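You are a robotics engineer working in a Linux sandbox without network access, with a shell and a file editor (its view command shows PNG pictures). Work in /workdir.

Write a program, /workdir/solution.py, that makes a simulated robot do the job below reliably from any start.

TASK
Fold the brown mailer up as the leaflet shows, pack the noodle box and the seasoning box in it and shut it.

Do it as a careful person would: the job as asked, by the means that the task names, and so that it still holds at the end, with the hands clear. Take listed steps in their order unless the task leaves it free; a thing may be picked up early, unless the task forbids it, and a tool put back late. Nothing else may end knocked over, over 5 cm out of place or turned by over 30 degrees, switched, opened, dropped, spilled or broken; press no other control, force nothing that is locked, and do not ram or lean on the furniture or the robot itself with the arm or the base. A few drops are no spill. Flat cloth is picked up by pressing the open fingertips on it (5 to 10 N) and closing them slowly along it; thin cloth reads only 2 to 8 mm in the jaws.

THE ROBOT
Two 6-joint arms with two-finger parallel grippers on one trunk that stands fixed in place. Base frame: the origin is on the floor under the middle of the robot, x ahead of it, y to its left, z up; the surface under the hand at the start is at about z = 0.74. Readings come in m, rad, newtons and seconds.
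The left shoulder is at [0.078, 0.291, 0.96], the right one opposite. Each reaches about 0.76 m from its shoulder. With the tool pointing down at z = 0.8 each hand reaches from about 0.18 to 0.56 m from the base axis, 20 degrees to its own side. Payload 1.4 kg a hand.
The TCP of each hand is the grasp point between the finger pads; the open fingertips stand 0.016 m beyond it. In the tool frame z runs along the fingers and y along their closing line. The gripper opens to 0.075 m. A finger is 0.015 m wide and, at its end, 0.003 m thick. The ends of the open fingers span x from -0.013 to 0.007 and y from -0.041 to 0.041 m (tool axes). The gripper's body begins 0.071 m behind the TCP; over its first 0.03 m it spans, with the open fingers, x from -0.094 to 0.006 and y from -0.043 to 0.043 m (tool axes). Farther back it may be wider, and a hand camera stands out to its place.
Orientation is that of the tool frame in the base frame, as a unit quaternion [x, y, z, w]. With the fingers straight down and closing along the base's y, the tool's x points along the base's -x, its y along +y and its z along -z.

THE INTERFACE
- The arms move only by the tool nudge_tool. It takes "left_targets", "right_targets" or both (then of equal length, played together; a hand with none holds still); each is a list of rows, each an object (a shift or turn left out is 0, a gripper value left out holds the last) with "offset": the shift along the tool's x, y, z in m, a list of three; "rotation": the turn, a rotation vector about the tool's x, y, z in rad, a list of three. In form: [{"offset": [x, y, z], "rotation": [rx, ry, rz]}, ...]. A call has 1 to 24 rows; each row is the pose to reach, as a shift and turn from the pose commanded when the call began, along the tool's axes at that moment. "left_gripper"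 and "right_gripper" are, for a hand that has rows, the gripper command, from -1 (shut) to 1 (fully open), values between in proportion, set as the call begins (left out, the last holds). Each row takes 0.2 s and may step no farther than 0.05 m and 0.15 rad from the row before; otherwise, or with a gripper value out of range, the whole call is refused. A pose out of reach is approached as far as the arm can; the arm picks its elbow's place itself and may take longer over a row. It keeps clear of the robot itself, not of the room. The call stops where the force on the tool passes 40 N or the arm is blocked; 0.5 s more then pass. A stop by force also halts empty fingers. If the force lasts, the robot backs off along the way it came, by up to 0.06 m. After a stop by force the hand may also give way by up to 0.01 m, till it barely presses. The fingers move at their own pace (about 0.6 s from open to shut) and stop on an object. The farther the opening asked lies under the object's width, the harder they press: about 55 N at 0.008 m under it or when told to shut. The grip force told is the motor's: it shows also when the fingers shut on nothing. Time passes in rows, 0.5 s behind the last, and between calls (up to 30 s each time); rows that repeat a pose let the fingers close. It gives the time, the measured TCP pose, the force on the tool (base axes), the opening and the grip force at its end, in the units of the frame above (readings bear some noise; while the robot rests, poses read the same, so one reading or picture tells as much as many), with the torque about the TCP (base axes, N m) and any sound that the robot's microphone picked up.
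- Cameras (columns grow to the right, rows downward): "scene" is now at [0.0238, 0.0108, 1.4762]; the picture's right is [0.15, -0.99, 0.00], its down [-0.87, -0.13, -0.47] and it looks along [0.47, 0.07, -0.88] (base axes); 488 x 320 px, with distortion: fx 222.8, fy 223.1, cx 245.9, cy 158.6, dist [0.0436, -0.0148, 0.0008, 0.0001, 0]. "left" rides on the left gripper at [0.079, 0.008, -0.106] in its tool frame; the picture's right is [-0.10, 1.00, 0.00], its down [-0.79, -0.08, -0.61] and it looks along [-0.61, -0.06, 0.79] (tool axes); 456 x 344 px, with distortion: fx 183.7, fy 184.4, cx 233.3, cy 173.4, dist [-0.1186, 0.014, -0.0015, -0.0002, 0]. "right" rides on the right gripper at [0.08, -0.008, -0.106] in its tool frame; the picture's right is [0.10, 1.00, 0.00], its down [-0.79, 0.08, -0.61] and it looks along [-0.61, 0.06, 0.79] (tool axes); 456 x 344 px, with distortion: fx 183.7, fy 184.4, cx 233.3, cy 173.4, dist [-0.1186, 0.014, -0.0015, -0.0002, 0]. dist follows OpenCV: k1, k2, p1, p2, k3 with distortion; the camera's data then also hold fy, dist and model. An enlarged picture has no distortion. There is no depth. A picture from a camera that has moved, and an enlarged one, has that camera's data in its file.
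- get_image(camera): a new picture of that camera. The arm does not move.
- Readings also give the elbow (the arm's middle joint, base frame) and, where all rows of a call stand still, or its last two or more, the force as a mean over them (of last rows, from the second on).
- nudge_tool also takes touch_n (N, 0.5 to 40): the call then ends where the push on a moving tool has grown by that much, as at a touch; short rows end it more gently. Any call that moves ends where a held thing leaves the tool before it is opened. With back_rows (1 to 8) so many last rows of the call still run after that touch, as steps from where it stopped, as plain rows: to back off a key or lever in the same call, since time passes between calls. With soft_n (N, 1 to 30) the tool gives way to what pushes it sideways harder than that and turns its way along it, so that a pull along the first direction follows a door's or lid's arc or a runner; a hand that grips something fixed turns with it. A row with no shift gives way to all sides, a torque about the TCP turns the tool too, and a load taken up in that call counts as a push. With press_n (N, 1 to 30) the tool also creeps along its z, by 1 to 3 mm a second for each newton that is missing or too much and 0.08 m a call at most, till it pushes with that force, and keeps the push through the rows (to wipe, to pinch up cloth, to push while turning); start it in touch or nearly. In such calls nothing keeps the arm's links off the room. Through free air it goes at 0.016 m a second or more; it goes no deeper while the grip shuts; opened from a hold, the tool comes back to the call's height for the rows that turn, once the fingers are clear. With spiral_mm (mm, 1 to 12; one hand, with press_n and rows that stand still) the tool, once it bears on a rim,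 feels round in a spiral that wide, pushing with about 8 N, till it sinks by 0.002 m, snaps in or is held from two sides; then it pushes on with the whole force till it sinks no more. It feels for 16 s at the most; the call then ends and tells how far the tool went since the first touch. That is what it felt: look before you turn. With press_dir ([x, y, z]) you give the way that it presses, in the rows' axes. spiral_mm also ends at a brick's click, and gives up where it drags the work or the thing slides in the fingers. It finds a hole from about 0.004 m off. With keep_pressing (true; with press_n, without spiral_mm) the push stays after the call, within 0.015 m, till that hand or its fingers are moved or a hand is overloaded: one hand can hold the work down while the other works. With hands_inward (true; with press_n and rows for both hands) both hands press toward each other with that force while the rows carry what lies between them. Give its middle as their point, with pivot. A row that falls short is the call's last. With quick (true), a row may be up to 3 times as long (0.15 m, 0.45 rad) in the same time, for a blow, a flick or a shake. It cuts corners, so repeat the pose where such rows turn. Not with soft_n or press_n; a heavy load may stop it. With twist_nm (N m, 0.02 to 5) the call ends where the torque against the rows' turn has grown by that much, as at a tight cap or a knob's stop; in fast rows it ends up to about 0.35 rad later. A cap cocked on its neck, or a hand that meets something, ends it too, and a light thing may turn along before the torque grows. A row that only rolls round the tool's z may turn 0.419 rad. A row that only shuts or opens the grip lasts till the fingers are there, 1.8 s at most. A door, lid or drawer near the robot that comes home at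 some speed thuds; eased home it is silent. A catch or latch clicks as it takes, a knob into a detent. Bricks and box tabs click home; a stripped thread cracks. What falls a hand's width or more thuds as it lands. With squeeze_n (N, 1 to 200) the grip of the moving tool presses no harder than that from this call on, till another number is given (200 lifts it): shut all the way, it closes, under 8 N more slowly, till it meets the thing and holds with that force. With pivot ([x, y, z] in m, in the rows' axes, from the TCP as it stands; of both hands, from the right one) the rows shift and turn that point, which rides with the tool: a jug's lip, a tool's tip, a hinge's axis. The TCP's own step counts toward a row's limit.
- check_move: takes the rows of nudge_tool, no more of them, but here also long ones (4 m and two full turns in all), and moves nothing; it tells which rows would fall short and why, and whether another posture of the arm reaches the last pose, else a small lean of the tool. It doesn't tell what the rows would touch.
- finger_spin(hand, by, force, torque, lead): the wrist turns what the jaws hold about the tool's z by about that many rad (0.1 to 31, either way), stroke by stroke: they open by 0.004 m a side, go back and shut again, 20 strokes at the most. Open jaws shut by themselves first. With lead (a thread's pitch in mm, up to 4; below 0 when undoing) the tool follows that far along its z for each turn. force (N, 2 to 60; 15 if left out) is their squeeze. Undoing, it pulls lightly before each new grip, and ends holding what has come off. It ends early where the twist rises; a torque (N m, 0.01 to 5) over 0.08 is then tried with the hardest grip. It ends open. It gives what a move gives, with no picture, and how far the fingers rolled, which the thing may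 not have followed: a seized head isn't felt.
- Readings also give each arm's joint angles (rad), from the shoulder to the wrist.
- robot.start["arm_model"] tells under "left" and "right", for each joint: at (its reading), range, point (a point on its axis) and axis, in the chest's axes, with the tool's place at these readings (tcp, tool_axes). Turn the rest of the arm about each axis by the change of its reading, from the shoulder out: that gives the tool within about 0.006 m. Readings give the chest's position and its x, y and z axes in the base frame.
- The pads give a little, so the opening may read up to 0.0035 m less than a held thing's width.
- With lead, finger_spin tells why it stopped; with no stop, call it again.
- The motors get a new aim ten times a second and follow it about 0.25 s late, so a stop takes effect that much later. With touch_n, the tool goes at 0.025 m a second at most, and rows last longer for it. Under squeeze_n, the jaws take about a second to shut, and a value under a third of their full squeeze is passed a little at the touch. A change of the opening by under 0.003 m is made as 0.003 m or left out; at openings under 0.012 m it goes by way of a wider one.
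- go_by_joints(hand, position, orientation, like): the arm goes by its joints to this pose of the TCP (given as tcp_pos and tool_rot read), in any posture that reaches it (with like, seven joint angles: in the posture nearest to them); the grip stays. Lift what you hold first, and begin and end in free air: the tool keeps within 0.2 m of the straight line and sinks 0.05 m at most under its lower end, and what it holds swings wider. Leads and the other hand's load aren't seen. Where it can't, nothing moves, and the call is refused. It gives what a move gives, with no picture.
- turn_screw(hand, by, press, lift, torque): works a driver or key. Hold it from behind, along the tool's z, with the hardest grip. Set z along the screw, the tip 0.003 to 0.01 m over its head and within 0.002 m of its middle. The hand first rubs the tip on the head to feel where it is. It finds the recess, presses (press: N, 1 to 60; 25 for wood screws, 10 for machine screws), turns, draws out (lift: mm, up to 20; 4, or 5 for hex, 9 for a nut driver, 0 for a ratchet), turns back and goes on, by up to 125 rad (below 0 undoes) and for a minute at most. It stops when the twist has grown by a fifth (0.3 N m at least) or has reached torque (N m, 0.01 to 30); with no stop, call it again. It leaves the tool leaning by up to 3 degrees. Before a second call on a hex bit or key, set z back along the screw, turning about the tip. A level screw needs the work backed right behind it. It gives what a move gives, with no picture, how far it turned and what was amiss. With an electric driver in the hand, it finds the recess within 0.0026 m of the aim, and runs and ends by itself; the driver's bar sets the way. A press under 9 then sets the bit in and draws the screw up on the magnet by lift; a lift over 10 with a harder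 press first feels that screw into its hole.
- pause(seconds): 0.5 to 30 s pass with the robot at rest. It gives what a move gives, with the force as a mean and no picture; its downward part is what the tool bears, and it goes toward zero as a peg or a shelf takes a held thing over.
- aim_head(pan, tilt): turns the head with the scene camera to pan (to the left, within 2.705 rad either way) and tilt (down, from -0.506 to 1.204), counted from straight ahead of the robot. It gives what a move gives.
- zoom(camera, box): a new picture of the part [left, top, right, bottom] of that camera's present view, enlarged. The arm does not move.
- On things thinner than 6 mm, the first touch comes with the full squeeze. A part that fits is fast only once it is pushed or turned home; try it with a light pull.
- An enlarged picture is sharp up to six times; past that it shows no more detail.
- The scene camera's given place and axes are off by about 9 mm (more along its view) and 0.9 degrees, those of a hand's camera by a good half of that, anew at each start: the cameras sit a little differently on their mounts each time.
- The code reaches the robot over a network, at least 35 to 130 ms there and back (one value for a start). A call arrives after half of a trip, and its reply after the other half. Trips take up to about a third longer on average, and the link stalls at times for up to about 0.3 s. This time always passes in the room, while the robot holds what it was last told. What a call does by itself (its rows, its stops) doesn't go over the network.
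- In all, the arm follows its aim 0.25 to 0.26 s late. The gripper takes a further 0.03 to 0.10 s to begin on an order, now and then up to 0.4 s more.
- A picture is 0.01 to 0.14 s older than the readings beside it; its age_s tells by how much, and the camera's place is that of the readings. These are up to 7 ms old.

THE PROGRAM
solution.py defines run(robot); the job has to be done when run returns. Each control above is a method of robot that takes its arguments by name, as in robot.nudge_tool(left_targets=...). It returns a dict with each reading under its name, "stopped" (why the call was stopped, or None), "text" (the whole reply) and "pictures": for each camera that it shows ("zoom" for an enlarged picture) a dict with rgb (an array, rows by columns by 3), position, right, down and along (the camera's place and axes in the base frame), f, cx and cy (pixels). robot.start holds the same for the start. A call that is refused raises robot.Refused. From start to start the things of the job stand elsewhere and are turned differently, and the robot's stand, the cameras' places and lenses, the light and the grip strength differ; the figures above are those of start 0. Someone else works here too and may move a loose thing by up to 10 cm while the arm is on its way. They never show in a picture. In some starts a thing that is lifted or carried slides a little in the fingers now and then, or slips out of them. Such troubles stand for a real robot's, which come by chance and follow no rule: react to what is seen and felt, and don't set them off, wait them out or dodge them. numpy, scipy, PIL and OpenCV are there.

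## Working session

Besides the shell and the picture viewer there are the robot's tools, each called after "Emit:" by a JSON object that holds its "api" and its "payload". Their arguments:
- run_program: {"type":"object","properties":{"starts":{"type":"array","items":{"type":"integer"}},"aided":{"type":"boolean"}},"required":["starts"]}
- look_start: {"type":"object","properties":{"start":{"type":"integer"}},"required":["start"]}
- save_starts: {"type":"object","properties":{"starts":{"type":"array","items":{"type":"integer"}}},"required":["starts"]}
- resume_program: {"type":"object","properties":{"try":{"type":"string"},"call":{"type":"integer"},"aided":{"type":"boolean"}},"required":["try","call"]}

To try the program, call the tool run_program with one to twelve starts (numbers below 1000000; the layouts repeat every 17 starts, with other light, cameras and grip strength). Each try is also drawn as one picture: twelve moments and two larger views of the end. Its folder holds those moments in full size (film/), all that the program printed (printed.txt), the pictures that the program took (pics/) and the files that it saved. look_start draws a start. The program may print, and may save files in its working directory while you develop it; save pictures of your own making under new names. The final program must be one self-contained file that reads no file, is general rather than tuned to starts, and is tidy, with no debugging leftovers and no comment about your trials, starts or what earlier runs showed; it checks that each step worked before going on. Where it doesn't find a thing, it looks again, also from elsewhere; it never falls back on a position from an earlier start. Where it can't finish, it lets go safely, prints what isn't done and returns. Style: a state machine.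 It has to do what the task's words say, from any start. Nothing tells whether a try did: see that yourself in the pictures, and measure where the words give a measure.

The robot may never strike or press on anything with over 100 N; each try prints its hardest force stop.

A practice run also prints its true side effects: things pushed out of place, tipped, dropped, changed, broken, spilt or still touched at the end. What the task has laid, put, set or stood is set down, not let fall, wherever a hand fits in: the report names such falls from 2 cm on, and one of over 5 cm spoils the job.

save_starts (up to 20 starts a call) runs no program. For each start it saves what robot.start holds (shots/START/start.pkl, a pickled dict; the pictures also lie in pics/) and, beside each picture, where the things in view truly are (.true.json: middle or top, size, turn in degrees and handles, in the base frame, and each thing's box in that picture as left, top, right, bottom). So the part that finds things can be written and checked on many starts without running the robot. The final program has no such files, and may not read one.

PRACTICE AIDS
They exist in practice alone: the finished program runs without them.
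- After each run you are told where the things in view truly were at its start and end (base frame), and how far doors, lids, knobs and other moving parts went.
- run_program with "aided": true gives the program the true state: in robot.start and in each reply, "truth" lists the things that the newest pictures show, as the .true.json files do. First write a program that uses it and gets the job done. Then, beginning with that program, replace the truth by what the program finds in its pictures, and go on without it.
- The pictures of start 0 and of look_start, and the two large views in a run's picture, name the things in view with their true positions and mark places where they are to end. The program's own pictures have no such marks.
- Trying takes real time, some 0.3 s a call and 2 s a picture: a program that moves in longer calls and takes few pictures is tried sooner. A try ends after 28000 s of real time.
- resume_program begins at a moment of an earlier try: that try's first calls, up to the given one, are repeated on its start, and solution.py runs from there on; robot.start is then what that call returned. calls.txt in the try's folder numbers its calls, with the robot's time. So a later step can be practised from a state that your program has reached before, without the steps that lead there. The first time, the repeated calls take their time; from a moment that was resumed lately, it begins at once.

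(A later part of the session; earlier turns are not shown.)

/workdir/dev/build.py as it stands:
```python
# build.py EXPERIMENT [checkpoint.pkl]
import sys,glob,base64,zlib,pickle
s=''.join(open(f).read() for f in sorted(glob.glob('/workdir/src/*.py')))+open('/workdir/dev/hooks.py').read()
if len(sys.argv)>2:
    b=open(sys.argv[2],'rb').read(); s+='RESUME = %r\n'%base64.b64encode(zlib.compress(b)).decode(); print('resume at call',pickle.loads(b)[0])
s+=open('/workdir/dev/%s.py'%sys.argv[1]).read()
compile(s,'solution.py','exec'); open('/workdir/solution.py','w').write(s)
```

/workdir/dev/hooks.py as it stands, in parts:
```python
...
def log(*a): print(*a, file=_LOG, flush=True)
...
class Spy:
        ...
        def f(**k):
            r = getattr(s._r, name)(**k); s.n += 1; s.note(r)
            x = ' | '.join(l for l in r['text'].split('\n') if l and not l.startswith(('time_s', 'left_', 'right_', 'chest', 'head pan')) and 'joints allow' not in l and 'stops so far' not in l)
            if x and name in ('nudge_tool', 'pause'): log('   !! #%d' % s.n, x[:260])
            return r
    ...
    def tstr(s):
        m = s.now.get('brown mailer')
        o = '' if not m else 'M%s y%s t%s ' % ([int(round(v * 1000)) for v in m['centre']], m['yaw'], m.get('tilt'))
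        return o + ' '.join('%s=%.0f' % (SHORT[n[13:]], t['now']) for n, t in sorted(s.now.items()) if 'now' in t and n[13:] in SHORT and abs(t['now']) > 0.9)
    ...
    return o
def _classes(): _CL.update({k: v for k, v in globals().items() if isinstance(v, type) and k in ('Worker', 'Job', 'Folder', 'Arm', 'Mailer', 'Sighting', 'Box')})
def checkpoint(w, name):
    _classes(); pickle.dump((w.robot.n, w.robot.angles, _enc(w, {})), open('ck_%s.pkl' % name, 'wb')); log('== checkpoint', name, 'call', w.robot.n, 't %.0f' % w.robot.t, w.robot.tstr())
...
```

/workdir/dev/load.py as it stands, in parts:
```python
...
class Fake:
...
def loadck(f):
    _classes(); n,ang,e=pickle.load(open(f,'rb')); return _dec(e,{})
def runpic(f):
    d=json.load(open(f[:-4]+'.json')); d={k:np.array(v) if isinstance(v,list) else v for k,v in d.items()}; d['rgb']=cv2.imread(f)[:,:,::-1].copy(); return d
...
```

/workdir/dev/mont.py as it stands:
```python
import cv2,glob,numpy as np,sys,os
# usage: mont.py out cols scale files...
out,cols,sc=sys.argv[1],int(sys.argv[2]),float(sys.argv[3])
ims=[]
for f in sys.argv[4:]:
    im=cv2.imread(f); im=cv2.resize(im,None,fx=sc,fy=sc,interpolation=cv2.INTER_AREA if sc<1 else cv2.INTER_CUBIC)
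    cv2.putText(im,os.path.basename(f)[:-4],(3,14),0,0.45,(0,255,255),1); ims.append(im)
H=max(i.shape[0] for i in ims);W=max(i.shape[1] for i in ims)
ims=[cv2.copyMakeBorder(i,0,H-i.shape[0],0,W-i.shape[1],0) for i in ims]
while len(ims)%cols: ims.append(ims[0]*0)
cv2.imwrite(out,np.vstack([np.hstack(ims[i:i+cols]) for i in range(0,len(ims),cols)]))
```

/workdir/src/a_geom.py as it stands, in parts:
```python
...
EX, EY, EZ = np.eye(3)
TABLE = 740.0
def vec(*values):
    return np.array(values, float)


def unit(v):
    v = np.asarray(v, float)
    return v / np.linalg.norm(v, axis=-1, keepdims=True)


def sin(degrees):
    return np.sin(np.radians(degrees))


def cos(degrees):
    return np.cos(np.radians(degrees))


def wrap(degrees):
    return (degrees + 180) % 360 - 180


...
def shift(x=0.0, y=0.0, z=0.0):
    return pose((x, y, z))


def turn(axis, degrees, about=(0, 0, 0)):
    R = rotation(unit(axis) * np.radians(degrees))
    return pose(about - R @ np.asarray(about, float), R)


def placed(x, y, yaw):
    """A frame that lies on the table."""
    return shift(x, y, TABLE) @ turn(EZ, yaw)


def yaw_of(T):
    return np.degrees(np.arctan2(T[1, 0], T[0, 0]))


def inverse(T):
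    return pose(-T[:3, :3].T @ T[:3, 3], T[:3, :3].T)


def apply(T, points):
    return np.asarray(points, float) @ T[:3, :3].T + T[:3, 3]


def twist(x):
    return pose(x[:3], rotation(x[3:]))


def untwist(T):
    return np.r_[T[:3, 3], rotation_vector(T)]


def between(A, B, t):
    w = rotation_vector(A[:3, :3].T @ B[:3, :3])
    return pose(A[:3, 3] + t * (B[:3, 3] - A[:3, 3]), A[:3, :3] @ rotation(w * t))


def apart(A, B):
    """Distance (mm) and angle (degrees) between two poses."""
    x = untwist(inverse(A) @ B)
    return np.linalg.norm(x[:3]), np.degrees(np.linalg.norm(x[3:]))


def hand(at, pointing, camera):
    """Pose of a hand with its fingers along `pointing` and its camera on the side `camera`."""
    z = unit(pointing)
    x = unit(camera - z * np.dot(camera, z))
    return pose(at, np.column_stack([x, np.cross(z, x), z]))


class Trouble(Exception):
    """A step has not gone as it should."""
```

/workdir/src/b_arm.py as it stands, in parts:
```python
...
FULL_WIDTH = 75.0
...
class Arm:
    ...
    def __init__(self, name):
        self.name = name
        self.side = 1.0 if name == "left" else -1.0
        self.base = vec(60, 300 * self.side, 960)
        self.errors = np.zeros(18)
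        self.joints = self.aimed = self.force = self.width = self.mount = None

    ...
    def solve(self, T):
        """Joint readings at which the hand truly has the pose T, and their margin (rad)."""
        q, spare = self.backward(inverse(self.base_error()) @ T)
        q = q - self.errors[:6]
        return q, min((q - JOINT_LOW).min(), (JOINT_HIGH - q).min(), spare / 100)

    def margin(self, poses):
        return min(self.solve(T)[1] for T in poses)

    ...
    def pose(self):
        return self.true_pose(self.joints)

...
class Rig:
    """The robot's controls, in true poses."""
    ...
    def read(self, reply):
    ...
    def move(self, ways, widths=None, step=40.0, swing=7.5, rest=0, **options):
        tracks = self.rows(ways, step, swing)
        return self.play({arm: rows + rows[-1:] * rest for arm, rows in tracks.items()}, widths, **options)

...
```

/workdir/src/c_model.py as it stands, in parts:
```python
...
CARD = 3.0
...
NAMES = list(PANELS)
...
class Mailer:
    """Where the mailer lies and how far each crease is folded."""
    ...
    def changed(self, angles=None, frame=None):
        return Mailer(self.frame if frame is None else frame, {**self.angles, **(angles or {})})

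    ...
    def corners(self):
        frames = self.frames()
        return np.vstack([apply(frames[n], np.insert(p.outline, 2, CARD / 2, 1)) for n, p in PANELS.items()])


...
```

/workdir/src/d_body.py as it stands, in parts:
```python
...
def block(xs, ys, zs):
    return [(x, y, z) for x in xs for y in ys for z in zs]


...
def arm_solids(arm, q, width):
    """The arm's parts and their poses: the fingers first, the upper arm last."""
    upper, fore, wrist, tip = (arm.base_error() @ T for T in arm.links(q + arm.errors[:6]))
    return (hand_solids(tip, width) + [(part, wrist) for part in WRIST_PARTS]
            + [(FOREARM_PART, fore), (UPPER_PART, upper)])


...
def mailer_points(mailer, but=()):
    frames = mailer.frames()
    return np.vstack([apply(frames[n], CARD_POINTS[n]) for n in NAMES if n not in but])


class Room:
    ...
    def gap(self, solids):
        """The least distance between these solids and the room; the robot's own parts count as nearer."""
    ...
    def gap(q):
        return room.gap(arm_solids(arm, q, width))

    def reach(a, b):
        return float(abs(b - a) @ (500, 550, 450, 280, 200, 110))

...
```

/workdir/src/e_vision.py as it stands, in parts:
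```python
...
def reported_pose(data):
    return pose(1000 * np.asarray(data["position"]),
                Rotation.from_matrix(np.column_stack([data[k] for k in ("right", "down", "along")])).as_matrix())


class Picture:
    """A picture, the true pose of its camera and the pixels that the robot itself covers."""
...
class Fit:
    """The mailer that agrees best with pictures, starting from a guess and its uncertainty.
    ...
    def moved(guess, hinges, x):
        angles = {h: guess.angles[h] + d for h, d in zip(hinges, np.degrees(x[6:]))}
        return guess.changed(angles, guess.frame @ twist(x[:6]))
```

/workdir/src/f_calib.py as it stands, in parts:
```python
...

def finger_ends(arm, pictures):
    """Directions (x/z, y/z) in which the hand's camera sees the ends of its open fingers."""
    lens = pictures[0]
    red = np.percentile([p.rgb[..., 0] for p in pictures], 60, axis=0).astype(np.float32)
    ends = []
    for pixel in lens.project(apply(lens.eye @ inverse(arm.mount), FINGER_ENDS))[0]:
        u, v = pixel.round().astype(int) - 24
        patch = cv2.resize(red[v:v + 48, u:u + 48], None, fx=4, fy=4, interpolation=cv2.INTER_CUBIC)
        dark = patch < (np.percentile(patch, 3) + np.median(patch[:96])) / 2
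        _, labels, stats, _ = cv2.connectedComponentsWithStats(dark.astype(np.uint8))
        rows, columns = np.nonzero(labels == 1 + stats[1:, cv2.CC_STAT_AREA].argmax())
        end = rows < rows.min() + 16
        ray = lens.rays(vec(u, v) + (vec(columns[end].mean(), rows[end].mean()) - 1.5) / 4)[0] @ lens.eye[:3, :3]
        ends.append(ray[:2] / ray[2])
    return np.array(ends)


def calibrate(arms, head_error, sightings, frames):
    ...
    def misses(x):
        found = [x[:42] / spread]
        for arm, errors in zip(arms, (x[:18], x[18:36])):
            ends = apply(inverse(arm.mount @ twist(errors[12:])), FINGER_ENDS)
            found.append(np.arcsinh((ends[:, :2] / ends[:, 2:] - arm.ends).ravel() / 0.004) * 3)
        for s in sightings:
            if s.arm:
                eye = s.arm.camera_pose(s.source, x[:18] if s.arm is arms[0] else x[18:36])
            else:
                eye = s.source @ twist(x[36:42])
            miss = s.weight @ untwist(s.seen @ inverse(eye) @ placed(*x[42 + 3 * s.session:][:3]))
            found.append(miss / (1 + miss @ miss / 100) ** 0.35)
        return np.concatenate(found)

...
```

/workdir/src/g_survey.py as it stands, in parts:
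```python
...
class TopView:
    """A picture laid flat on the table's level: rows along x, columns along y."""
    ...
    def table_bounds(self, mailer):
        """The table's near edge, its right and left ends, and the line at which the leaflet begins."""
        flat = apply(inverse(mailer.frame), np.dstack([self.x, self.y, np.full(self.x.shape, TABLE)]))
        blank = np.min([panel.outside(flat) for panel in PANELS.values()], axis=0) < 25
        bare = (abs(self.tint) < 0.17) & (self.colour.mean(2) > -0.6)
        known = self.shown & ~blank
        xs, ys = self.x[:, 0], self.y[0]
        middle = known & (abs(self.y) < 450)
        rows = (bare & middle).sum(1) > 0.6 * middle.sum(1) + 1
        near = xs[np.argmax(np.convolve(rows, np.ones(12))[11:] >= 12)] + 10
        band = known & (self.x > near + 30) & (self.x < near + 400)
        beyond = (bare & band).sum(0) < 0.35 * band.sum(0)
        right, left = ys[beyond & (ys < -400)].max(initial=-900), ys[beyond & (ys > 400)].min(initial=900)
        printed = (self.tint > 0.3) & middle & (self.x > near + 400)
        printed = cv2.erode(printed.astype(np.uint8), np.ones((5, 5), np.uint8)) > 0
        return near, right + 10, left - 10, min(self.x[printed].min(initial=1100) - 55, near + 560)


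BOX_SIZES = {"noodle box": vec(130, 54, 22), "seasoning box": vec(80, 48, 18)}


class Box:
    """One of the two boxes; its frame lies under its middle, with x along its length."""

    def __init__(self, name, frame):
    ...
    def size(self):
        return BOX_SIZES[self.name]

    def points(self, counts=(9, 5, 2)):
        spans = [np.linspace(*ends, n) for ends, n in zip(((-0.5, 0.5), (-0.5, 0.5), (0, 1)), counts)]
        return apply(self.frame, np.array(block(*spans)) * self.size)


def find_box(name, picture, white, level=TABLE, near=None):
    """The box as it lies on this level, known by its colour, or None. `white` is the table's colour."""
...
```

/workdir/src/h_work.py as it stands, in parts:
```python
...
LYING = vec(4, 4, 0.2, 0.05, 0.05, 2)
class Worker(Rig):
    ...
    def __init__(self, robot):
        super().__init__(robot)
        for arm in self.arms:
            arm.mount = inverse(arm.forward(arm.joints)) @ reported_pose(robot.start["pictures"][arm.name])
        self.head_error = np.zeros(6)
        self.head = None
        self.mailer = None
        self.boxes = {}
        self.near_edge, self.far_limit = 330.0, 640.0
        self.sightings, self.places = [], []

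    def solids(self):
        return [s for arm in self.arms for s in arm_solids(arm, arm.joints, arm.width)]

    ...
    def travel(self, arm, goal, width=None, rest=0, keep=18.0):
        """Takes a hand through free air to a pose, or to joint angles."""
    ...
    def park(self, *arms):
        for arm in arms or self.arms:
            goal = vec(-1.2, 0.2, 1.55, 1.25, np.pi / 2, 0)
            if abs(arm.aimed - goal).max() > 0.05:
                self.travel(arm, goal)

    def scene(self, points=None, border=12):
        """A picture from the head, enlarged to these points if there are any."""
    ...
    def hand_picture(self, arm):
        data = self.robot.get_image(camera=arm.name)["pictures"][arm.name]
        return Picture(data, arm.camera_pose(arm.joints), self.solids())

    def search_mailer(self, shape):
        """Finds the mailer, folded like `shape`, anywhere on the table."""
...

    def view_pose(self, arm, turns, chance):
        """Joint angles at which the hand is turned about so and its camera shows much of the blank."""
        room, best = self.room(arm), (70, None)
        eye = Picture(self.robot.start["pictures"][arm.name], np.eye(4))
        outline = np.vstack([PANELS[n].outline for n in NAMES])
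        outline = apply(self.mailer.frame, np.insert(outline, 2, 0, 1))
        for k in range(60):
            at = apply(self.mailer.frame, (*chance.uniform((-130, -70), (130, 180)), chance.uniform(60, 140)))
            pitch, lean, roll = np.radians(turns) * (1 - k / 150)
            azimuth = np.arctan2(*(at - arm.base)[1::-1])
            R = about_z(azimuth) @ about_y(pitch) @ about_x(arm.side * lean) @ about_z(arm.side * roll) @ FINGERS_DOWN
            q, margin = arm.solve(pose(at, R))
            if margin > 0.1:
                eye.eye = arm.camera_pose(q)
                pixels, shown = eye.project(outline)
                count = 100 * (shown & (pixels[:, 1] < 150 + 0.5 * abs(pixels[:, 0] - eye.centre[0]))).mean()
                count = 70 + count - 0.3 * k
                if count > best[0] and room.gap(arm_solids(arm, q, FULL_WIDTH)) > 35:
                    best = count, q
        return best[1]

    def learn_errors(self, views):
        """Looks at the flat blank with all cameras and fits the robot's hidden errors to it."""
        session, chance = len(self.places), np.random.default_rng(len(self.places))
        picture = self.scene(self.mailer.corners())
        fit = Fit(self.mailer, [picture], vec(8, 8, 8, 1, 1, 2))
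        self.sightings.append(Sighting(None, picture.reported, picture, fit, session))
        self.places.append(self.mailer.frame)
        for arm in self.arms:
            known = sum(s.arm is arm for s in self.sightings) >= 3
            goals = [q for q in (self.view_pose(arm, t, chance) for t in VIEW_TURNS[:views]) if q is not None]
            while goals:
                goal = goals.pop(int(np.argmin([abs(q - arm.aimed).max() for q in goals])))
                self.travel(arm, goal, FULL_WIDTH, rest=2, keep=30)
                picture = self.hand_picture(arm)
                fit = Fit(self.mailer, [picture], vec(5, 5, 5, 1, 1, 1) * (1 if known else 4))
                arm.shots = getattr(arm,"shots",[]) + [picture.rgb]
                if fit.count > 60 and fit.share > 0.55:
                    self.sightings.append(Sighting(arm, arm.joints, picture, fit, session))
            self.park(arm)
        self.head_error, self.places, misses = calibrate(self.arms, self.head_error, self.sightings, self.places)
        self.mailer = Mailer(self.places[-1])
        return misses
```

```bash
cd /workdir && cat > /tmp/t.py <<'EOF'
exec(open('/workdir/dev/load.py').read())
def prof(tv,st):
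    m=tv.shown&(abs(tv.y)<480)&(tv.tint<0.5)
    L=np.nan_to_num(np.nanmedian(np.where(m,tv.colour.mean(2),np.nan),1)); T=np.nan_to_num(np.nanmedian(np.where(m,tv.tint,np.nan),1))
    print(st,'L',' '.join('%3d'%v for v in (L[34:74]*100).clip(-99))); print(st,'T',' '.join('%3d'%v for v in T[34:74]*100))
print('   ',' '.join('%3d'%v for v in range(170,370,5)))
import warnings; warnings.simplefilter('ignore')
for st in(1,3,4,12):
    w=loadck(f'/workdir/runs/017_start{st}/ck_cal.pkl'); f=sorted(glob.glob(f'/workdir/runs/017_start{st}/pics/*_scene.png'))[1]; d=runpic(f)
    p=Picture(d,reported_pose(d)@twist(w.head_error),w.solids()); prof(TopView(p),st%10)
for st in (2,7,8,9,16):
    r=Rig(Fake(st)); d=r.robot.start['pictures']['scene']; p=Picture(d,reported_pose(d),sum((arm_solids(a,a.joints,a.width) for a in r.arms),[])); prof(TopView(p),st%10)
EOF
python3 /tmp/t.py
```

```text
    170 175 180 185 190 195 200 205 210 215 220 225 230 235 240 245 250 255 260 265 270 275 280 285 290 295 300 305 310 315 320 325 330 335 340 345 350 355 360 365
1 L -99 -99 -99 -99 -99 -99 -97 -58 -52 -52 -54 -54 -53 -52 -51 -51 -50 -49 -49 -47 -47 -46 -41 -35 -20  -6  -5  -6  -7  -7  -8  -9 -11 -12 -13 -15 -16 -17 -18 -20
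1 T  -8  -8  -8  -8  -7   0  10  13  17  18  18  18  18  19  19  19  19  19  19  18  19  18  14   8   3   0   0   1   1   1   1   2   2   2   2   3   3   3   3   3
3 L -99 -99 -95 -62 -54 -47 -30 -17 -12  -9  -8  -7  -6  -6  -6  -5  -5  -5  -5  -6  -7  -7  -7  -9 -10 -10 -17 -18 -17 -20 -26 -30 -35 -32 -37 -36 -38 -37 -38 -42
3 T -12  -6   2   4   5   2  -2  -5  -6  -6  -7  -7  -7  -6  -6  -6  -6  -6  -6  -6  -6  -6  -5  -5  -5  -5  -5  -5  -4  -4  -4  -3  -2  -2  -1   0  -1   0   0   0
4 L -99 -99 -99 -99 -83 -44 -41 -42 -42 -43 -43 -44 -45 -47 -49 -45 -44 -43 -42 -42 -41 -41 -41 -41 -41 -42 -42 -44 -46 -46 -45 -41 -29 -18 -17 -20 -20 -21 -22 -24
4 T  -8  -8  -7   1  10  13  16  17  17  17  17  17  17  16  17  16  17  17  17  18  18  18  18  18  18  18  18  18  19  18  14   9   5   3   4   5   5   5   5   5
2 L -99 -99 -69 -30 -27 -27 -27 -27 -27 -27 -29 -31 -33 -28 -27 -27 -27 -26 -26 -26 -26 -27 -28 -29 -31 -32 -32 -33 -40 -49 -40 -25 -25 -26 -25 -25 -25 -25 -25 -25
2 T -11  -4   4   7   9   9   9   9   9   9   9   9   8   9  10  10  10  10  10  10  10  11  11  11  11  12  12  11  10   9   7   4   5   6   5   5   5   5   5   4
2 L -99 -99 -99 -99 -65 -32 -32 -35 -32 -29 -29 -28 -26 -26 -25 -25 -24 -24 -24 -23 -20 -13   1  10   8   8   8   8   8   8   7   6   5   3   0  -3  -3  -4  -4  -1
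2 T -11 -11  -7   4  11  13  17  20  19  19  20  20  19  19  19  19  19  19  18  16  10   4  -1  -3  -4  -3  -3  -3  -3  -3  -3  -3  -3  -3  -3  -3  -3  -3  -3  -3
7 L -99 -99 -99 -46 -30 -32 -35 -34 -33 -33 -33 -32 -31 -30 -29 -30 -29 -30 -28 -24 -12  -3  -3  -5  -4  -4  -4  -6  -7  -8  -8 -10 -12 -14 -15 -17 -20 -21 -21 -18
7 T  -8  -2   8   9  12  15  16  15  16  17  17  17  17  17  17  17  17  17  14  10   5   1   2   2   2   2   2   2   2   3   3   3   4   4   5   5   6   5   4   3
8 L -99 -99 -99 -99 -99 -99 -67 -46 -39 -38 -39 -40 -41 -44 -42 -38 -38 -38 -37 -35 -33 -33 -34 -33 -27 -12  -3   2   2   2   2   1   0   0  -1  -4  -6  -6  -7  -5
8 T -10 -10  -9  -9  -7   0  10  12  15  16  16  16  17  17  17  17  17  17  18  17  17  15  14  11   8   3   1   0   0   0   1   1   1   1   1   1   1   1   2   2
9 L -99 -99 -99 -99 -69 -35 -32 -34 -36 -37 -35 -34 -34 -34 -33 -33 -32 -31 -31 -28 -24 -11   4  11  10  10  10  10  10  10  10   9   8   8   7   7   6   5   4   3
9 T -11 -10  -8   1   8  11  13  13  13  13  14  14  14  14  14  14  15  15  14  12   8   3   0  -1  -1  -1  -1  -1  -1  -1  -1   0   0   0   0   0   0   0   0   0
6 L -99 -99 -99 -99 -99 -62 -39 -37 -38 -38 -38 -37 -36 -36 -37 -38 -39 -39 -40 -40 -40 -43 -38 -17  -3  -2  -3  -3  -3  -3  -3  -3  -3  -4  -5  -6  -7  -8  -7  -7
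6 T  -9  -9  -7  -2   7  11  15  16  18  18  19  19  19  20  20  20  20  21  22  22  23  20  13   5   0   0   0   1   0   1   1   1   1   1   1   1   1   1   1   1
```

```bash
cd /workdir && python3 - <<'EOF'
s=open('src/g_survey.py').read()
a=s.index('        bare = (abs(self.tint)'); b=s.index('BOX_SIZES = {')
s=s[:a]+'''        known = self.shown & ~blank
        bare = self.colour.mean(2) - 2 * abs(self.tint)

        def brink(places, where, axis):
            """The first of these rows or columns at which the table falls away."""
            profile = np.ma.median(np.ma.masked_array(bare, ~where), axis=axis)[places]
            drops = np.flatnonzero((profile[:-4] - profile[4:]).filled(0) > 0.22)
            return places[drops[0] + 2] if len(drops) else places[-1]

        middle = known & (abs(self.y) < 450)
        near = self.x[brink(np.arange(78, 32, -1), middle, 1), 0]
        band = known & (self.x > near + 30) & (self.x < near + 400)
        right, left = (self.y[0, brink(180 + s * np.arange(90, 150), band, 0)] for s in (-1, 1))
        printed = (self.tint > 0.3) & middle & (self.x > near + 380)
        printed = cv2.erode(printed.astype(np.uint8), np.ones((5, 5), np.uint8)) > 0
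        return near, right, left, min(self.x[printed].min(initial=1100) - 55, near + 530)


'''+s[b:]
open('src/g_survey.py','w').write(s)

s=open('src/h_work.py').read()
s=s.replace('''        self.near_edge, self.far_limit = 330.0, 640.0
''','''        self.near_edge, self.right_end, self.left_end, self.far_limit = 330.0, -500.0, 500.0, 640.0
        self.white = None
''')
s=s.replace('''                arm.shots = getattr(arm,"shots",[]) + [picture.rgb]
''','''                pictures.append(picture)
''').replace('''            while goals:
''','''            pictures = []
            while goals:
''').replace('''            self.park(arm)
''','''            if len(pictures) >= 3:
                arm.ends = finger_ends(arm, pictures)
            self.park(arm)
''')
s=s.replace('''    def view_pose(self''','''    def survey(self):
        view = TopView(self.scene())
        self.white = view.table_colour
        self.near_edge, self.right_end, self.left_end, self.far_limit = view.table_bounds(self.mailer)

    def look_at_mailer(self, loose=None, arms=(), spread=LYING):
        """Fits the mailer's place and its loose hinges anew; finds it again if it has been moved."""
        for attempt in range(3):
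            pictures = [self.scene(self.mailer.corners())] + [self.hand_picture(arm) for arm in arms]
            fit = Fit(self.mailer, pictures, spread, loose)
            if fit.share < 0.6:
                fit = max(fit, Fit(self.mailer, pictures, spread * 4, loose), key=lambda f: f.score)
            if fit.share > 0.55 and fit.count > 40:
                T = fit.mailer.frame
                self.mailer = fit.mailer.changed(frame=placed(*T[:2, 3], yaw_of(T)))
                return fit
            if attempt:
                break
            self.search_mailer(self.mailer)
        raise Trouble("the mailer does not look as it should")

    def look_at_box(self, name):
        """Finds a box on the table: where it was last seen, else anywhere."""
        last = self.boxes[name].frame[:3, 3] if name in self.boxes else None
        spots = [(x, y, TABLE) for y in (480, -480, 0) for x in (self.near_edge + 230,)]
        if name == "seasoning box":
            spots = spots[1:] + spots[:1]
        for spot, half in [(last, 110)] * (last is not None) + [(spot, 270) for spot in spots]:
            box = find_box(name, self.scene(spot + half * vec((-1, -1, 0), (-1, 1, 0), (1, -1, 0), (1, 1, 0))), self.white)
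            if box and half > 110:
                box = find_box(name, self.scene(box.points()), self.white) or box
            if box:
                self.boxes[name] = box
                return box
        raise Trouble("the %s is not to be seen" % name)

    def view_pose(self''')
open('src/h_work.py','w').write(s)
s=open('src/b_arm.py').read()
s=s.replace("self.width = self.mount = None","self.width = self.mount = self.ends = None")
open('src/b_arm.py','w').write(s)
s=open('src/f_calib.py').read()
s=s.replace('''            found.append(np.arcsinh(''','''            if arm.ends is not None:
                found.append(np.arcsinh(''')
open('src/f_calib.py','w').write(s)
EOF
cat > src/i_place.py <<'EOF'

# ---------------------------------------------------------------- moving things about

BLANK_MIDDLE = vec(0, 60, 0)


def line(A, B, step=15.0, swing=5.0, about=(0, 0, 0)):
    """Poses from A to B, on which the point `about` goes straight."""
    P = pose(about)
    n = max(1, int(np.ceil((vec(*apart(A @ P, B @ P)) / (step, swing)).max())))
    return [between(A @ P, B @ P, k / n) @ inverse(P) for k in range(n + 1)]


class Mover(Worker):

    def work_place(self):
        """Where the mailer is folded: before the robot, with the lid away from it."""
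        return placed(min(max(375, self.near_edge + 85), self.far_limit - 325), 0, -90)

    def blank_way(self):
        """The blank's frames on its way to the work place: first along, then round."""
        goal, now = self.work_place(), self.mailer.frame
        arrived = pose(apply(goal, BLANK_MIDDLE) - apply(now, BLANK_MIDDLE)) @ now
        if apart(now, goal)[1] < 15:
            return line(now, goal, about=BLANK_MIDDLE)
        return line(now, arrived)[:-1] + line(arrived, goal, about=BLANK_MIDDLE)

    def drag(self, arm, poses, width, depth=7.0):
        """Presses the fingertips on what lies under the first pose and draws it through the others."""
        self.travel(arm, shift(z=30) @ poses[0], width)
        self.move({arm: [shift(z=6) @ poses[0]]})
        self.move({arm: [shift(z=-depth) @ poses[0]]}, step=5)
        self.move({arm: [shift(z=-depth) @ T for T in poses[1:]]}, step=16, swing=5.5, rest=2)
        self.move({arm: [shift(z=5) @ arm.pose, shift(z=45) @ arm.pose]})

    def stroke(self, way):
        """The arm and the hand's poses that take the blank farthest along its way."""
        options = []
        for arm in self.arms:
            room = self.room(arm, but=NAMES[1:])
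            for x, y in [(0, 60), (0, 0), (0, 150), (55, 30), (-55, 30), (130, 0), (-130, 0), (0, 200), (0, -70)]:
                for roll in range(0, 360, 20):
                    grip = hand(vec(x, y, CARD), -EZ, vec(cos(roll), sin(roll), 0))
                    poses = []
                    for frame in way:
                        T = frame @ grip
                        if arm.solve(T)[1] < 0.08 or T[0, 3] < self.near_edge + 55:
                            break
                        poses.append(T)
                    options.append((len(poses) - np.hypot(x, y - 60) / 60, len(poses), arm, room, poses))
        for _, count, arm, room, poses in sorted(options, key=lambda o: -o[0]):
            raised = [arm.solve(shift(z=30) @ T) for T in poses[::3] + poses[-1:]]
            if count > 1 and all(m > 0.03 and room.gap(arm_solids(arm, q, FULL_WIDTH)) > 20 for q, m in raised):
                return arm, poses
        raise Trouble("no hand can slide the blank")

    def slide_blank(self):
        for _ in range(8):
            far, turned = apart(self.mailer.frame, self.work_place())
            if far < 12 and turned < 3:
                return
            way = self.blank_way()
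            arm, poses = self.stroke(way)
            self.drag(arm, poses, FULL_WIDTH)
            self.mailer = Mailer(way[len(poses) - 1])
            self.park(arm)
            self.look_at_mailer(spread=LYING * 3)
        raise Trouble("the blank does not come to the work place")

    def grasps(self, frame):
        """Ways to take a box by its long sides, in its own frame; the upright ones first."""
        return [turn(EY, lean, (0, 0, 5)) @ turn(EX, tilt, (0, 0, 5)) @ hand(vec(0, 0, 5), -EZ, s * EX)
                for lean in (0, 15, -15, 30, -30, 45, -45) for tilt in (0,) for s in (1, -1)]

    def can_reach(self, arm, poses, width, room, gap=3.0):
        solved = [arm.solve(T) for T in poses]
        return (min(m for _, m in solved) > 0.05
                and all(room.gap(arm_solids(arm, q, width)) > gap for q, _ in solved))

    def draw_nearer(self, arm, box):
        """Draws a box that lies too far off toward the arm, with a fingertip on its top."""
        top = apply(box.frame, box.size[2] * EZ)
        inward = unit((arm.base - top) * (1, 1, 0))
        for lean in range(20, 70, 5):
            T = hand(top + 5 * sin(lean) * EZ, -cos(lean) * EZ - sin(lean) * inward, inward)
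            if arm.margin([T, shift(z=30) @ T]) > 0.08:
                return self.drag(arm, line(T, pose(110 * inward) @ T), 0, depth=8)
        raise Trouble("the %s lies out of reach" % box.name)

    def take_box(self, arm, name, grasp):
        """Grips the box where it now lies; tells whether it is in the fingers."""
        box = self.boxes[name]
        T = box.frame @ grasp
        self.travel(arm, shift(z=45) @ T, FULL_WIDTH, rest=1)
        seen = find_box(name, self.hand_picture(arm), self.white, near=box.frame[:3, 3])
        if seen is None or np.linalg.norm(seen.frame[:2, 3] - box.frame[:2, 3]) > 8 \
                or abs(wrap(2 * (yaw_of(seen.frame) - yaw_of(box.frame)))) > 16:
            log("moved?", seen and untwist(inverse(box.frame) @ seen.frame))
            return False
        self.move({arm: [T]}, step=12, rest=1)
        self.grip({arm: 0}, squeeze_n=25)
        if abs(arm.width - box.size[1]) > 6:
            self.grip({arm: FULL_WIDTH})
            self.move({arm: [shift(z=45) @ T]})
            return False
        return True

    def clear_box(self, name, taken):
        """Sets a box aside unless it lies clear of the points in `taken` and in reach."""
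        for _ in range(5):
            box = self.look_at_box(name)
            arm = self.left if box.frame[1, 3] > 0 else self.right
            room = self.room(arm, but=[name])

            def spare(frame):
                return np.linalg.norm(Box(name, frame).points((5, 3, 1))[:, None, :2] - taken[:, :2], axis=2).min()

            grasps = [g for g in self.grasps(box.frame) if self.can_reach(
                arm, [box.frame @ g, shift(z=45) @ box.frame @ g], FULL_WIDTH, room, gap=-3)]
            if grasps and spare(box.frame) > 40:
                return
            if not grasps:
                self.draw_nearer(arm, box)
                self.park(arm)
                continue
            homes = [placed(x, arm.side * y, yaw) for y in range(450, 640, 20)
                     for x in self.near_edge + vec(85, 130, 180, 230) for yaw in range(0, 360, 30)
                     if self.right_end + 55 < arm.side * y < self.left_end - 55 and x > 300]
            homes.sort(key=lambda H: sum(apart(H, box.frame)) + 100 * abs(H[1, 0]))
            plans = ((g, H) for H in homes if spare(H) > 55 for g in grasps[:2]
                     if Box(name, H).points()[:, 1].min() > self.right_end + 15
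                     and self.can_reach(arm, [shift(z=12) @ T @ g for T in line(box.frame, H, 50, 20)], 60, room))
            grasp, home = next(plans, (None, None))
            if grasp is None:
                raise Trouble("there is no room to set the %s aside" % name)
            if self.take_box(arm, name, grasp):
                self.move({arm: [shift(z=12) @ box.frame @ grasp, shift(z=12) @ home @ grasp]}, step=20)
                self.move({arm: [shift(z=-1) @ home @ grasp]}, step=6, rest=1)
                self.grip({arm: FULL_WIDTH})
                self.move({arm: [shift(z=45) @ home @ grasp]})
                self.boxes[name] = Box(name, home)
            self.park(arm)
        raise Trouble("the %s does not get out of the way" % name)

    def make_room(self):
        taken = [mailer_points(Mailer(frame))[::12] for frame in self.blank_way()[::2]]
        elbow_room = block(np.linspace(-370, 370, 25), np.linspace(-200, 260, 16), (0,))
        taken = np.vstack(taken + [apply(self.work_place(), elbow_room)])
        for name in BOX_SIZES:
            self.clear_box(name, taken)

EOF
sed -i "s/('Worker', 'Job', 'Folder'/('Worker', 'Mover', 'Job', 'Folder'/" dev/hooks.py
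cat > dev/x2.py <<'EOF'
def rep(w,tag): log('#%d %.0fs'%(w.robot.n,w.robot.t),tag,w.mailer.frame[:2,3],'%.1f'%yaw_of(w.mailer.frame),{n[0]:(b.frame[:2,3].round().tolist(),round(yaw_of(b.frame))) for n,b in w.boxes.items()},w.robot.tstr())
def run(robot):
  w=Mover(Spy(robot)); t0=time.time()
  try:
    w.move({a:[shift(z=max(0,930-a.pose[2,3])+1)@a.pose] for a in w.arms})
    w.park(); w.robot.aim_head(pan=0,tilt=1.1)
    w.search_mailer(Mailer(np.eye(4))); w.survey()
    for n in BOX_SIZES: w.look_at_box(n)
    ms=w.learn_errors(5); w.survey(); rep(w,'cal'); log(w.near_edge,w.right_end,w.left_end,w.far_limit,len(w.sightings))
    checkpoint(w,'cal')
    w.make_room(); rep(w,'room'); checkpoint(w,'room')
    w.slide_blank(); rep(w,'slid')
    ms=w.learn_errors(9); rep(w,'cal2'); log(len(w.sightings),ms[:8],np.linalg.norm(ms[8:].reshape(-1,6),axis=1))
    for n in BOX_SIZES: w.look_at_box(n)
    checkpoint(w,'flat')
  except Exception: log(traceback.format_exc())
  log(time.time()-t0,time.process_time())
EOF
python3 dev/build.py x2
```

```text
(no output)
```

Emit:
{"api": "run_program", "payload": {"starts": [1,8,10,12], "aided": true}}

```text
start 1: the program ran to its end; ended at 236 s after 125 calls; force stops 0; side effects: none; picture: runs/018_start1/film.png
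truly, at the start (base frame, m): brown mailer middle [0.476, -0.102, 0.741], turned -154.0 degrees; noodle box middle [0.371, 0.34, 0.751], turned 82.0 degrees; brown mailer inside top [0.478, -0.106, 0.743], turned -154.0 degrees; seasoning box middle [0.447, -0.473, 0.749], turned -58.0 degrees; brown mailer right back ear middle [0.407, -0.236, 0.741], turned to 0.0 degrees (shut 90.0, open 0.0); brown mailer right inner wall middle [0.297, -0.19, 0.741], turned to 0.0 degrees (shut 90.0, open 0.0); brown mailer right wall top middle [0.328, -0.175, 0.741], turned to -0.0 degrees (shut 90.0, open 0.0); brown mailer right outer wall middle [0.359, -0.16, 0.741], turned to -0.0 degrees (shut 90.0, open 0.0); brown mailer right lid wing middle [0.456, -0.313, 0.741], turned to 0.0 degrees (shut 90.0, open 0.0); brown mailer right front ear middle [0.328, -0.076, 0.741], turned to -0.0 degrees (shut 90.0, open 0.0); brown mailer back wall middle [0.516, -0.184, 0.741], turned to -0.0 degrees (shut 90.0, open 0.0); brown mailer lid middle [0.555, -0.263, 0.741], turned to -0.0 degrees (shut 90.0, open 0.0); brown mailer tuck flap middle [0.593, -0.34, 0.741], turned to -0.0 degrees (shut 90.0, open 0.0); brown mailer front wall middle [0.436, -0.022, 0.741], turned to 0.0 degrees (shut 90.0, open 0.0); brown mailer left back ear middle [0.624, -0.129, 0.741], turned to 0.0 degrees (shut 90.0, open 0.0); brown mailer left lid wing middle [0.654, -0.215, 0.741], turned to 0.0 degrees (shut 90.0, open 0.0)
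truly, at the end (base frame, m): brown mailer middle [0.402, 0.026, 0.741], turned -148.0 degrees; noodle box middle [0.378, 0.472, 0.751], turned 0.0 degrees; brown mailer inside top [0.405, 0.022, 0.743], turned -148.0 degrees; seasoning box middle [0.447, -0.473, 0.749], turned -58.0 degrees
truly, parts that move: brown mailer right back ear turns from 90 (shut) to 0 (open) degrees: 0 at the start, 0 to 0.1 on the way, 0.1 at the end; brown mailer right inner wall turns from 90 (shut) to 0 (open) degrees: 0 at the start, 0 to 0 on the way, -0 at the end; brown mailer right wall top turns from 90 (shut) to 0 (open) degrees: -0 at the start, -0 to -0 on the way, -0 at the end; brown mailer right outer wall turns from 90 (shut) to 0 (open) degrees: -0 at the start, -0 to -0 on the way, 0 at the end; brown mailer right lid wing turns from 90 (shut) to 0 (open) degrees: 0 at the start, 0 to 0.1 on the way, 0.1 at the end; brown mailer right front ear turns from 90 (shut) to 0 (open) degrees: -0 at the start, -0 to -0 on the way, 0 at the end; brown mailer back wall turns from 90 (shut) to 0 (open) degrees: -0 at the start, -0 to -0 on the way, 0 at the end; brown mailer lid turns from 90 (shut) to 0 (open) degrees: -0 at the start, -0 to 0.1 on the way, -0 at the end

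start 8: the program ran to its end; ended at 280 s after 143 calls; force stops 0; side effects: none; picture: runs/018_start8/film.png
truly, at the start (base frame, m): brown mailer middle [0.464, -0.025, 0.741], turned 179.0 degrees; noodle box middle [0.548, 0.339, 0.751], turned -83.0 degrees; brown mailer inside top [0.464, -0.029, 0.743], turned 179.0 degrees; seasoning box middle [0.694, -0.353, 0.749], turned 65.0 degrees; brown mailer tuck flap middle [0.458, -0.29, 0.741], turned to -0.0 degrees (shut 90.0, open 0.0); brown mailer right lid wing middle [0.35, -0.203, 0.741], turned to 0.0 degrees (shut 90.0, open 0.0); brown mailer lid middle [0.46, -0.204, 0.741], turned to -0.0 degrees (shut 90.0, open 0.0); brown mailer right back ear middle [0.341, -0.111, 0.741], turned to 0.0 degrees (shut 90.0, open 0.0)
truly, at the end (base frame, m): brown mailer middle [0.423, 0.034, 0.742], turned -166.0 degrees; noodle box middle [0.509, 0.476, 0.751], turned 0.0 degrees; brown mailer inside top [0.424, 0.03, 0.743], turned -166.0 degrees; seasoning box middle [0.519, -0.486, 0.749], turned 60.0 degrees
truly, parts that move: brown mailer tuck flap turns from 90 (shut) to 0 (open) degrees: -0 at the start, -0 to -0 on the way, -0 at the end; brown mailer right lid wing turns from 90 (shut) to 0 (open) degrees: 0 at the start, 0 to 0 on the way, 0 at the end; brown mailer lid turns from 90 (shut) to 0 (open) degrees: -0 at the start, -0 to 0.1 on the way, -0 at the end; brown mailer right back ear turns from 90 (shut) to 0 (open) degrees: 0 at the start, 0 to 0 on the way, 0 at the end; brown mailer left front ear turns from 90 (shut) to 0 (open) degrees: -0 at the start, -0 to -0 on the way, 0 at the end; brown mailer left outer wall turns from 90 (shut) to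 0 (open) degrees: -0 at the start, -0 to -0 on the way, -0 at the end; brown mailer left wall top turns from 90 (shut) to 0 (open) degrees: 0 at the start, 0 to 0 on the way, 0 at the end; brown mailer left inner wall turns from 90 (shut) to 0 (open) degrees: 0 at the start, 0 to 0 on the way, 0 at the end

start 10: the program ran to its end; ended at 10 s after 9 calls; force stops 0; side effects: none; picture: runs/018_start10/film.png
truly, at the start (base frame, m): brown mailer middle [0.329, 0.057, 0.741], turned -78.0 degrees; noodle box middle [0.385, 0.446, 0.751], turned 109.0 degrees; brown mailer inside top [0.333, 0.058, 0.743], turned -78.0 degrees; seasoning box middle [0.288, -0.23, 0.749], turned 1.0 degrees; brown mailer right outer wall middle [0.355, -0.07, 0.741], turned to -0.0 degrees (shut 90.0, open 0.0); brown mailer right wall top middle [0.362, -0.104, 0.741], turned to 0.0 degrees (shut 90.0, open 0.0); brown mailer left back ear middle [0.392, 0.194, 0.741], turned to 0.0 degrees (shut 90.0, open 0.0); brown mailer right front ear middle [0.266, -0.079, 0.741], turned to -0.0 degrees (shut 90.0, open 0.0); brown mailer left wall top middle [0.296, 0.219, 0.741], turned to 0.0 degrees (shut 90.0, open 0.0); brown mailer left outer wall middle [0.303, 0.185, 0.741], turned to -0.0 degrees (shut 90.0, open 0.0); brown mailer left inner wall middle [0.289, 0.252, 0.741], turned to 0.0 degrees (shut 90.0, open 0.0); brown mailer right inner wall middle [0.369, -0.138, 0.741], turned to 0.0 degrees (shut 90.0, open 0.0); brown mailer right back ear middle [0.441, -0.044, 0.741], turned to 0.0 degrees (shut 90.0, open 0.0); brown mailer left lid wing middle [0.484, 0.201, 0.741], turned to 0.0 degrees (shut 90.0, open 0.0); brown mailer front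 wall middle [0.241, 0.039, 0.741], turned to 0.0 degrees (shut 90.0, open 0.0); brown mailer left front ear middle [0.218, 0.158, 0.741], turned to -0.0 degrees (shut 90.0, open 0.0)
truly, at the end (base frame, m): brown mailer middle [0.329, 0.057, 0.741], turned -78.0 degrees; noodle box middle [0.385, 0.446, 0.751], turned 109.0 degrees; brown mailer inside top [0.333, 0.058, 0.743], turned -78.0 degrees; seasoning box middle [0.288, -0.23, 0.749], turned 1.0 degrees; brown mailer left inner wall middle [0.289, 0.252, 0.741], turned to 0.0 degrees (shut 90.0, open 0.0)
truly, parts that move: brown mailer right outer wall turns from 90 (shut) to 0 (open) degrees: -0 at the start, -0 to -0 on the way, -0 at the end; brown mailer right wall top turns from 90 (shut) to 0 (open) degrees: 0 at the start, 0 to 0 on the way, 0 at the end; brown mailer left back ear turns from 90 (shut) to 0 (open) degrees: 0 at the start, 0 to 0 on the way, 0 at the end; brown mailer right front ear turns from 90 (shut) to 0 (open) degrees: -0 at the start, -0 to -0 on the way, -0 at the end; brown mailer left wall top turns from 90 (shut) to 0 (open) degrees: 0 at the start, 0 to 0 on the way, 0 at the end; brown mailer left outer wall turns from 90 (shut) to 0 (open) degrees: -0 at the start, -0 to -0 on the way, -0 at the end; brown mailer left inner wall turns from 90 (shut) to 0 (open) degrees: 0 at the start, 0 to 0 on the way, 0 at the end; brown mailer right inner wall turns from 90 (shut) to 0 (open) degrees: 0 at the start, 0 to 0 on the way, 0 at the end

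start 12: the program ran to its end; ended at 107 s after 54 calls; force stops 0; side effects: none; picture: runs/018_start12/film.png
truly, at the start (base frame, m): brown mailer middle [0.476, 0.233, 0.741], turned -131.0 degrees; noodle box middle [0.433, 0.597, 0.751], turned 112.0 degrees; brown mailer inside top [0.479, 0.23, 0.743], turned -131.0 degrees; seasoning box middle [0.683, -0.126, 0.749], turned -28.0 degrees; brown mailer right inner wall middle [0.344, 0.083, 0.741], turned to 0.0 degrees (shut 90.0, open 0.0); brown mailer right wall top middle [0.367, 0.109, 0.741], turned to -0.0 degrees (shut 90.0, open 0.0); brown mailer right outer wall middle [0.39, 0.135, 0.741], turned to -0.0 degrees (shut 90.0, open 0.0); brown mailer right front ear middle [0.329, 0.2, 0.741], turned to -0.0 degrees (shut 90.0, open 0.0); brown mailer right back ear middle [0.462, 0.083, 0.741], turned to 0.0 degrees (shut 90.0, open 0.0); brown mailer right lid wing middle [0.538, 0.031, 0.741], turned to 0.0 degrees (shut 90.0, open 0.0); brown mailer front wall middle [0.408, 0.292, 0.741], turned to 0.0 degrees (shut 90.0, open 0.0); brown mailer back wall middle [0.544, 0.173, 0.741], turned to -0.0 degrees (shut 90.0, open 0.0); brown mailer lid middle [0.61, 0.114, 0.741], turned to -0.0 degrees (shut 90.0, open 0.0); brown mailer left front ear middle [0.489, 0.382, 0.741], turned to -0.0 degrees (shut 90.0, open 0.0)
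truly, at the end (base frame, m): brown mailer middle [0.476, 0.233, 0.741], turned -131.0 degrees; noodle box middle [0.433, 0.597, 0.751], turned 112.0 degrees; brown mailer inside top [0.479, 0.23, 0.743], turned -131.0 degrees; seasoning box middle [0.59, -0.153, 0.749], turned -28.0 degrees; brown mailer left front ear middle [0.489, 0.382, 0.741], turned to -0.0 degrees (shut 90.0, open 0.0); brown mailer front wall middle [0.408, 0.292, 0.741], turned to 0.0 degrees (shut 90.0, open 0.0)
truly, parts that move: brown mailer right inner wall turns from 90 (shut) to 0 (open) degrees: 0 at the start, 0 to 0 on the way, 0 at the end; brown mailer right wall top turns from 90 (shut) to 0 (open) degrees: -0 at the start, -0 to -0 on the way, -0 at the end; brown mailer right outer wall turns from 90 (shut) to 0 (open) degrees: -0 at the start, -0 to -0 on the way, -0 at the end; brown mailer right front ear turns from 90 (shut) to 0 (open) degrees: -0 at the start, -0 to -0 on the way, -0 at the end; brown mailer right back ear turns from 90 (shut) to 0 (open) degrees: 0 at the start, 0 to 0 on the way, 0 at the end; brown mailer right lid wing turns from 90 (shut) to 0 (open) degrees: 0 at the start, 0 to 0 on the way, 0 at the end; brown mailer front wall turns from 90 (shut) to 0 (open) degrees: 0 at the start, 0 to 0 on the way, 0 at the end; brown mailer back wall turns from 90 (shut) to 0 (open) degrees: -0 at the start, -0 to -0 on the way, -0 at the end
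```

```bash
cd /workdir; for d in runs/018*; do echo "--- $d"; cat $d/log.txt | cut -c1-200; done
```

```text
--- runs/018_start1
#32 55s cal [ 485.6 -102.3] -153.4 {'n': ([377.0, 342.0], 83), 's': ([466.0, -481.0], 123)} M[476, -102, 741] y-154.0 t0 
295.0 -735.0 635.0 800.0 9
== checkpoint cal call 32 t 55 M[476, -102, 741] y-154.0 t0 
#44 72s room [ 485.6 -102.3] -153.4 {'n': ([383.0, 469.0], 1), 's': ([460.0, -473.0], 123)} M[476, -102, 741] y-154.0 t0 
== checkpoint room call 44 t 72 M[476, -102, 741] y-154.0 t0 
Traceback (most recent call last):
  File "solution.py", line 1291, in run
    w.slide_blank(); rep(w,'slid')
    ~~~~~~~~~~~~~^^
  File "solution.py", line 1141, in slide_blank
    raise Trouble("the blank does not come to the work place")
<run_path>.Trouble: the blank does not come to the work place

340.91037344932556 14.092093674
--- runs/018_start10
Traceback (most recent call last):
  File "solution.py", line 1287, in run
    for n in BOX_SIZES: w.look_at_box(n)
                        ~~~~~~~~~~~~~^^^
  File "solution.py", line 1025, in look_at_box
    raise Trouble("the %s is not to be seen" % name)
<run_path>.Trouble: the noodle box is not to be seen

15.67966914176941 1.17634337
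--- runs/018_start12
#30 51s cal [463.9 229.3] -131.2 {'n': ([431.0, 591.0], 112), 's': ([683.0, -136.0], 152)} M[476, 233, 741] y-131.0 t0 
310.0 -545.0 745.0 840.0 8
== checkpoint cal call 30 t 51 M[476, 233, 741] y-131.0 t0 
moved? [-8.  -8.4  0.   0.   0.   0. ]
moved? [-6.8 -7.7  0.   0.   0.   0. ]
moved? [-7.2 -7.4  0.   0.   0.   0. ]
moved? [-7.7 -7.8  0.   0.   0.   0. ]
Traceback (most recent call last):
  File "solution.py", line 1290, in run
    w.make_room(); rep(w,'room'); checkpoint(w,'room')
    ~~~~~~~~~~~^^
  File "solution.py", line 1223, in make_room
    self.clear_box(name, taken)
    ~~~~~~~~~~~~~~^^^^^^^^^^^^^
  File "solution.py", line 1216, in clear_box
    raise Trouble("the %s does not get out of the way" % name)
<run_path>.Trouble: the seasoning box does not get out of the way

136.4835910797119 6.283656758
--- runs/018_start8
#33 56s cal [458.5 -29.5] 178.1 {'n': ([560.0, 314.0], 95), 's': ([693.0, -376.0], 63)} M[464, -25, 741] y179.0 t0 
285.0 -745.0 630.0 800.0 10
== checkpoint cal call 33 t 56 M[464, -25, 741] y179.0 t0 
#62 109s room [458.5 -29.5] 178.1 {'n': ([507.0, 468.0], 179), 's': ([509.0, -492.0], 60)} M[464, -25, 741] y179.0 t0 
== checkpoint room call 62 t 109 M[464, -25, 741] y179.0 t0 
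Traceback (most recent call last):
  File "solution.py", line 1291, in run
    w.slide_blank(); rep(w,'slid')
    ~~~~~~~~~~~~~^^
  File "solution.py", line 1141, in slide_blank
    raise Trouble("the blank does not come to the work place")
<run_path>.Trouble: the blank does not come to the work place

379.63094425201416 15.423930738
```

```bash
cd /workdir; ls runs/018_start10/pics/*.png; python3 dev/mont.py /tmp/m1.png 3 1 runs/018_start10/pics/00[1-9]*png $(ls runs/018_start1/pics/*zoom.png | tail -3)
```

```text
runs/018_start10/pics/000_left.png
runs/018_start10/pics/000_right.png
runs/018_start10/pics/000_scene.png
runs/018_start10/pics/006_scene.png
runs/018_start10/pics/007_scene.png
runs/018_start10/pics/008_zoom.png
runs/018_start10/pics/009_zoom.png
runs/018_start10/pics/010_zoom.png
```

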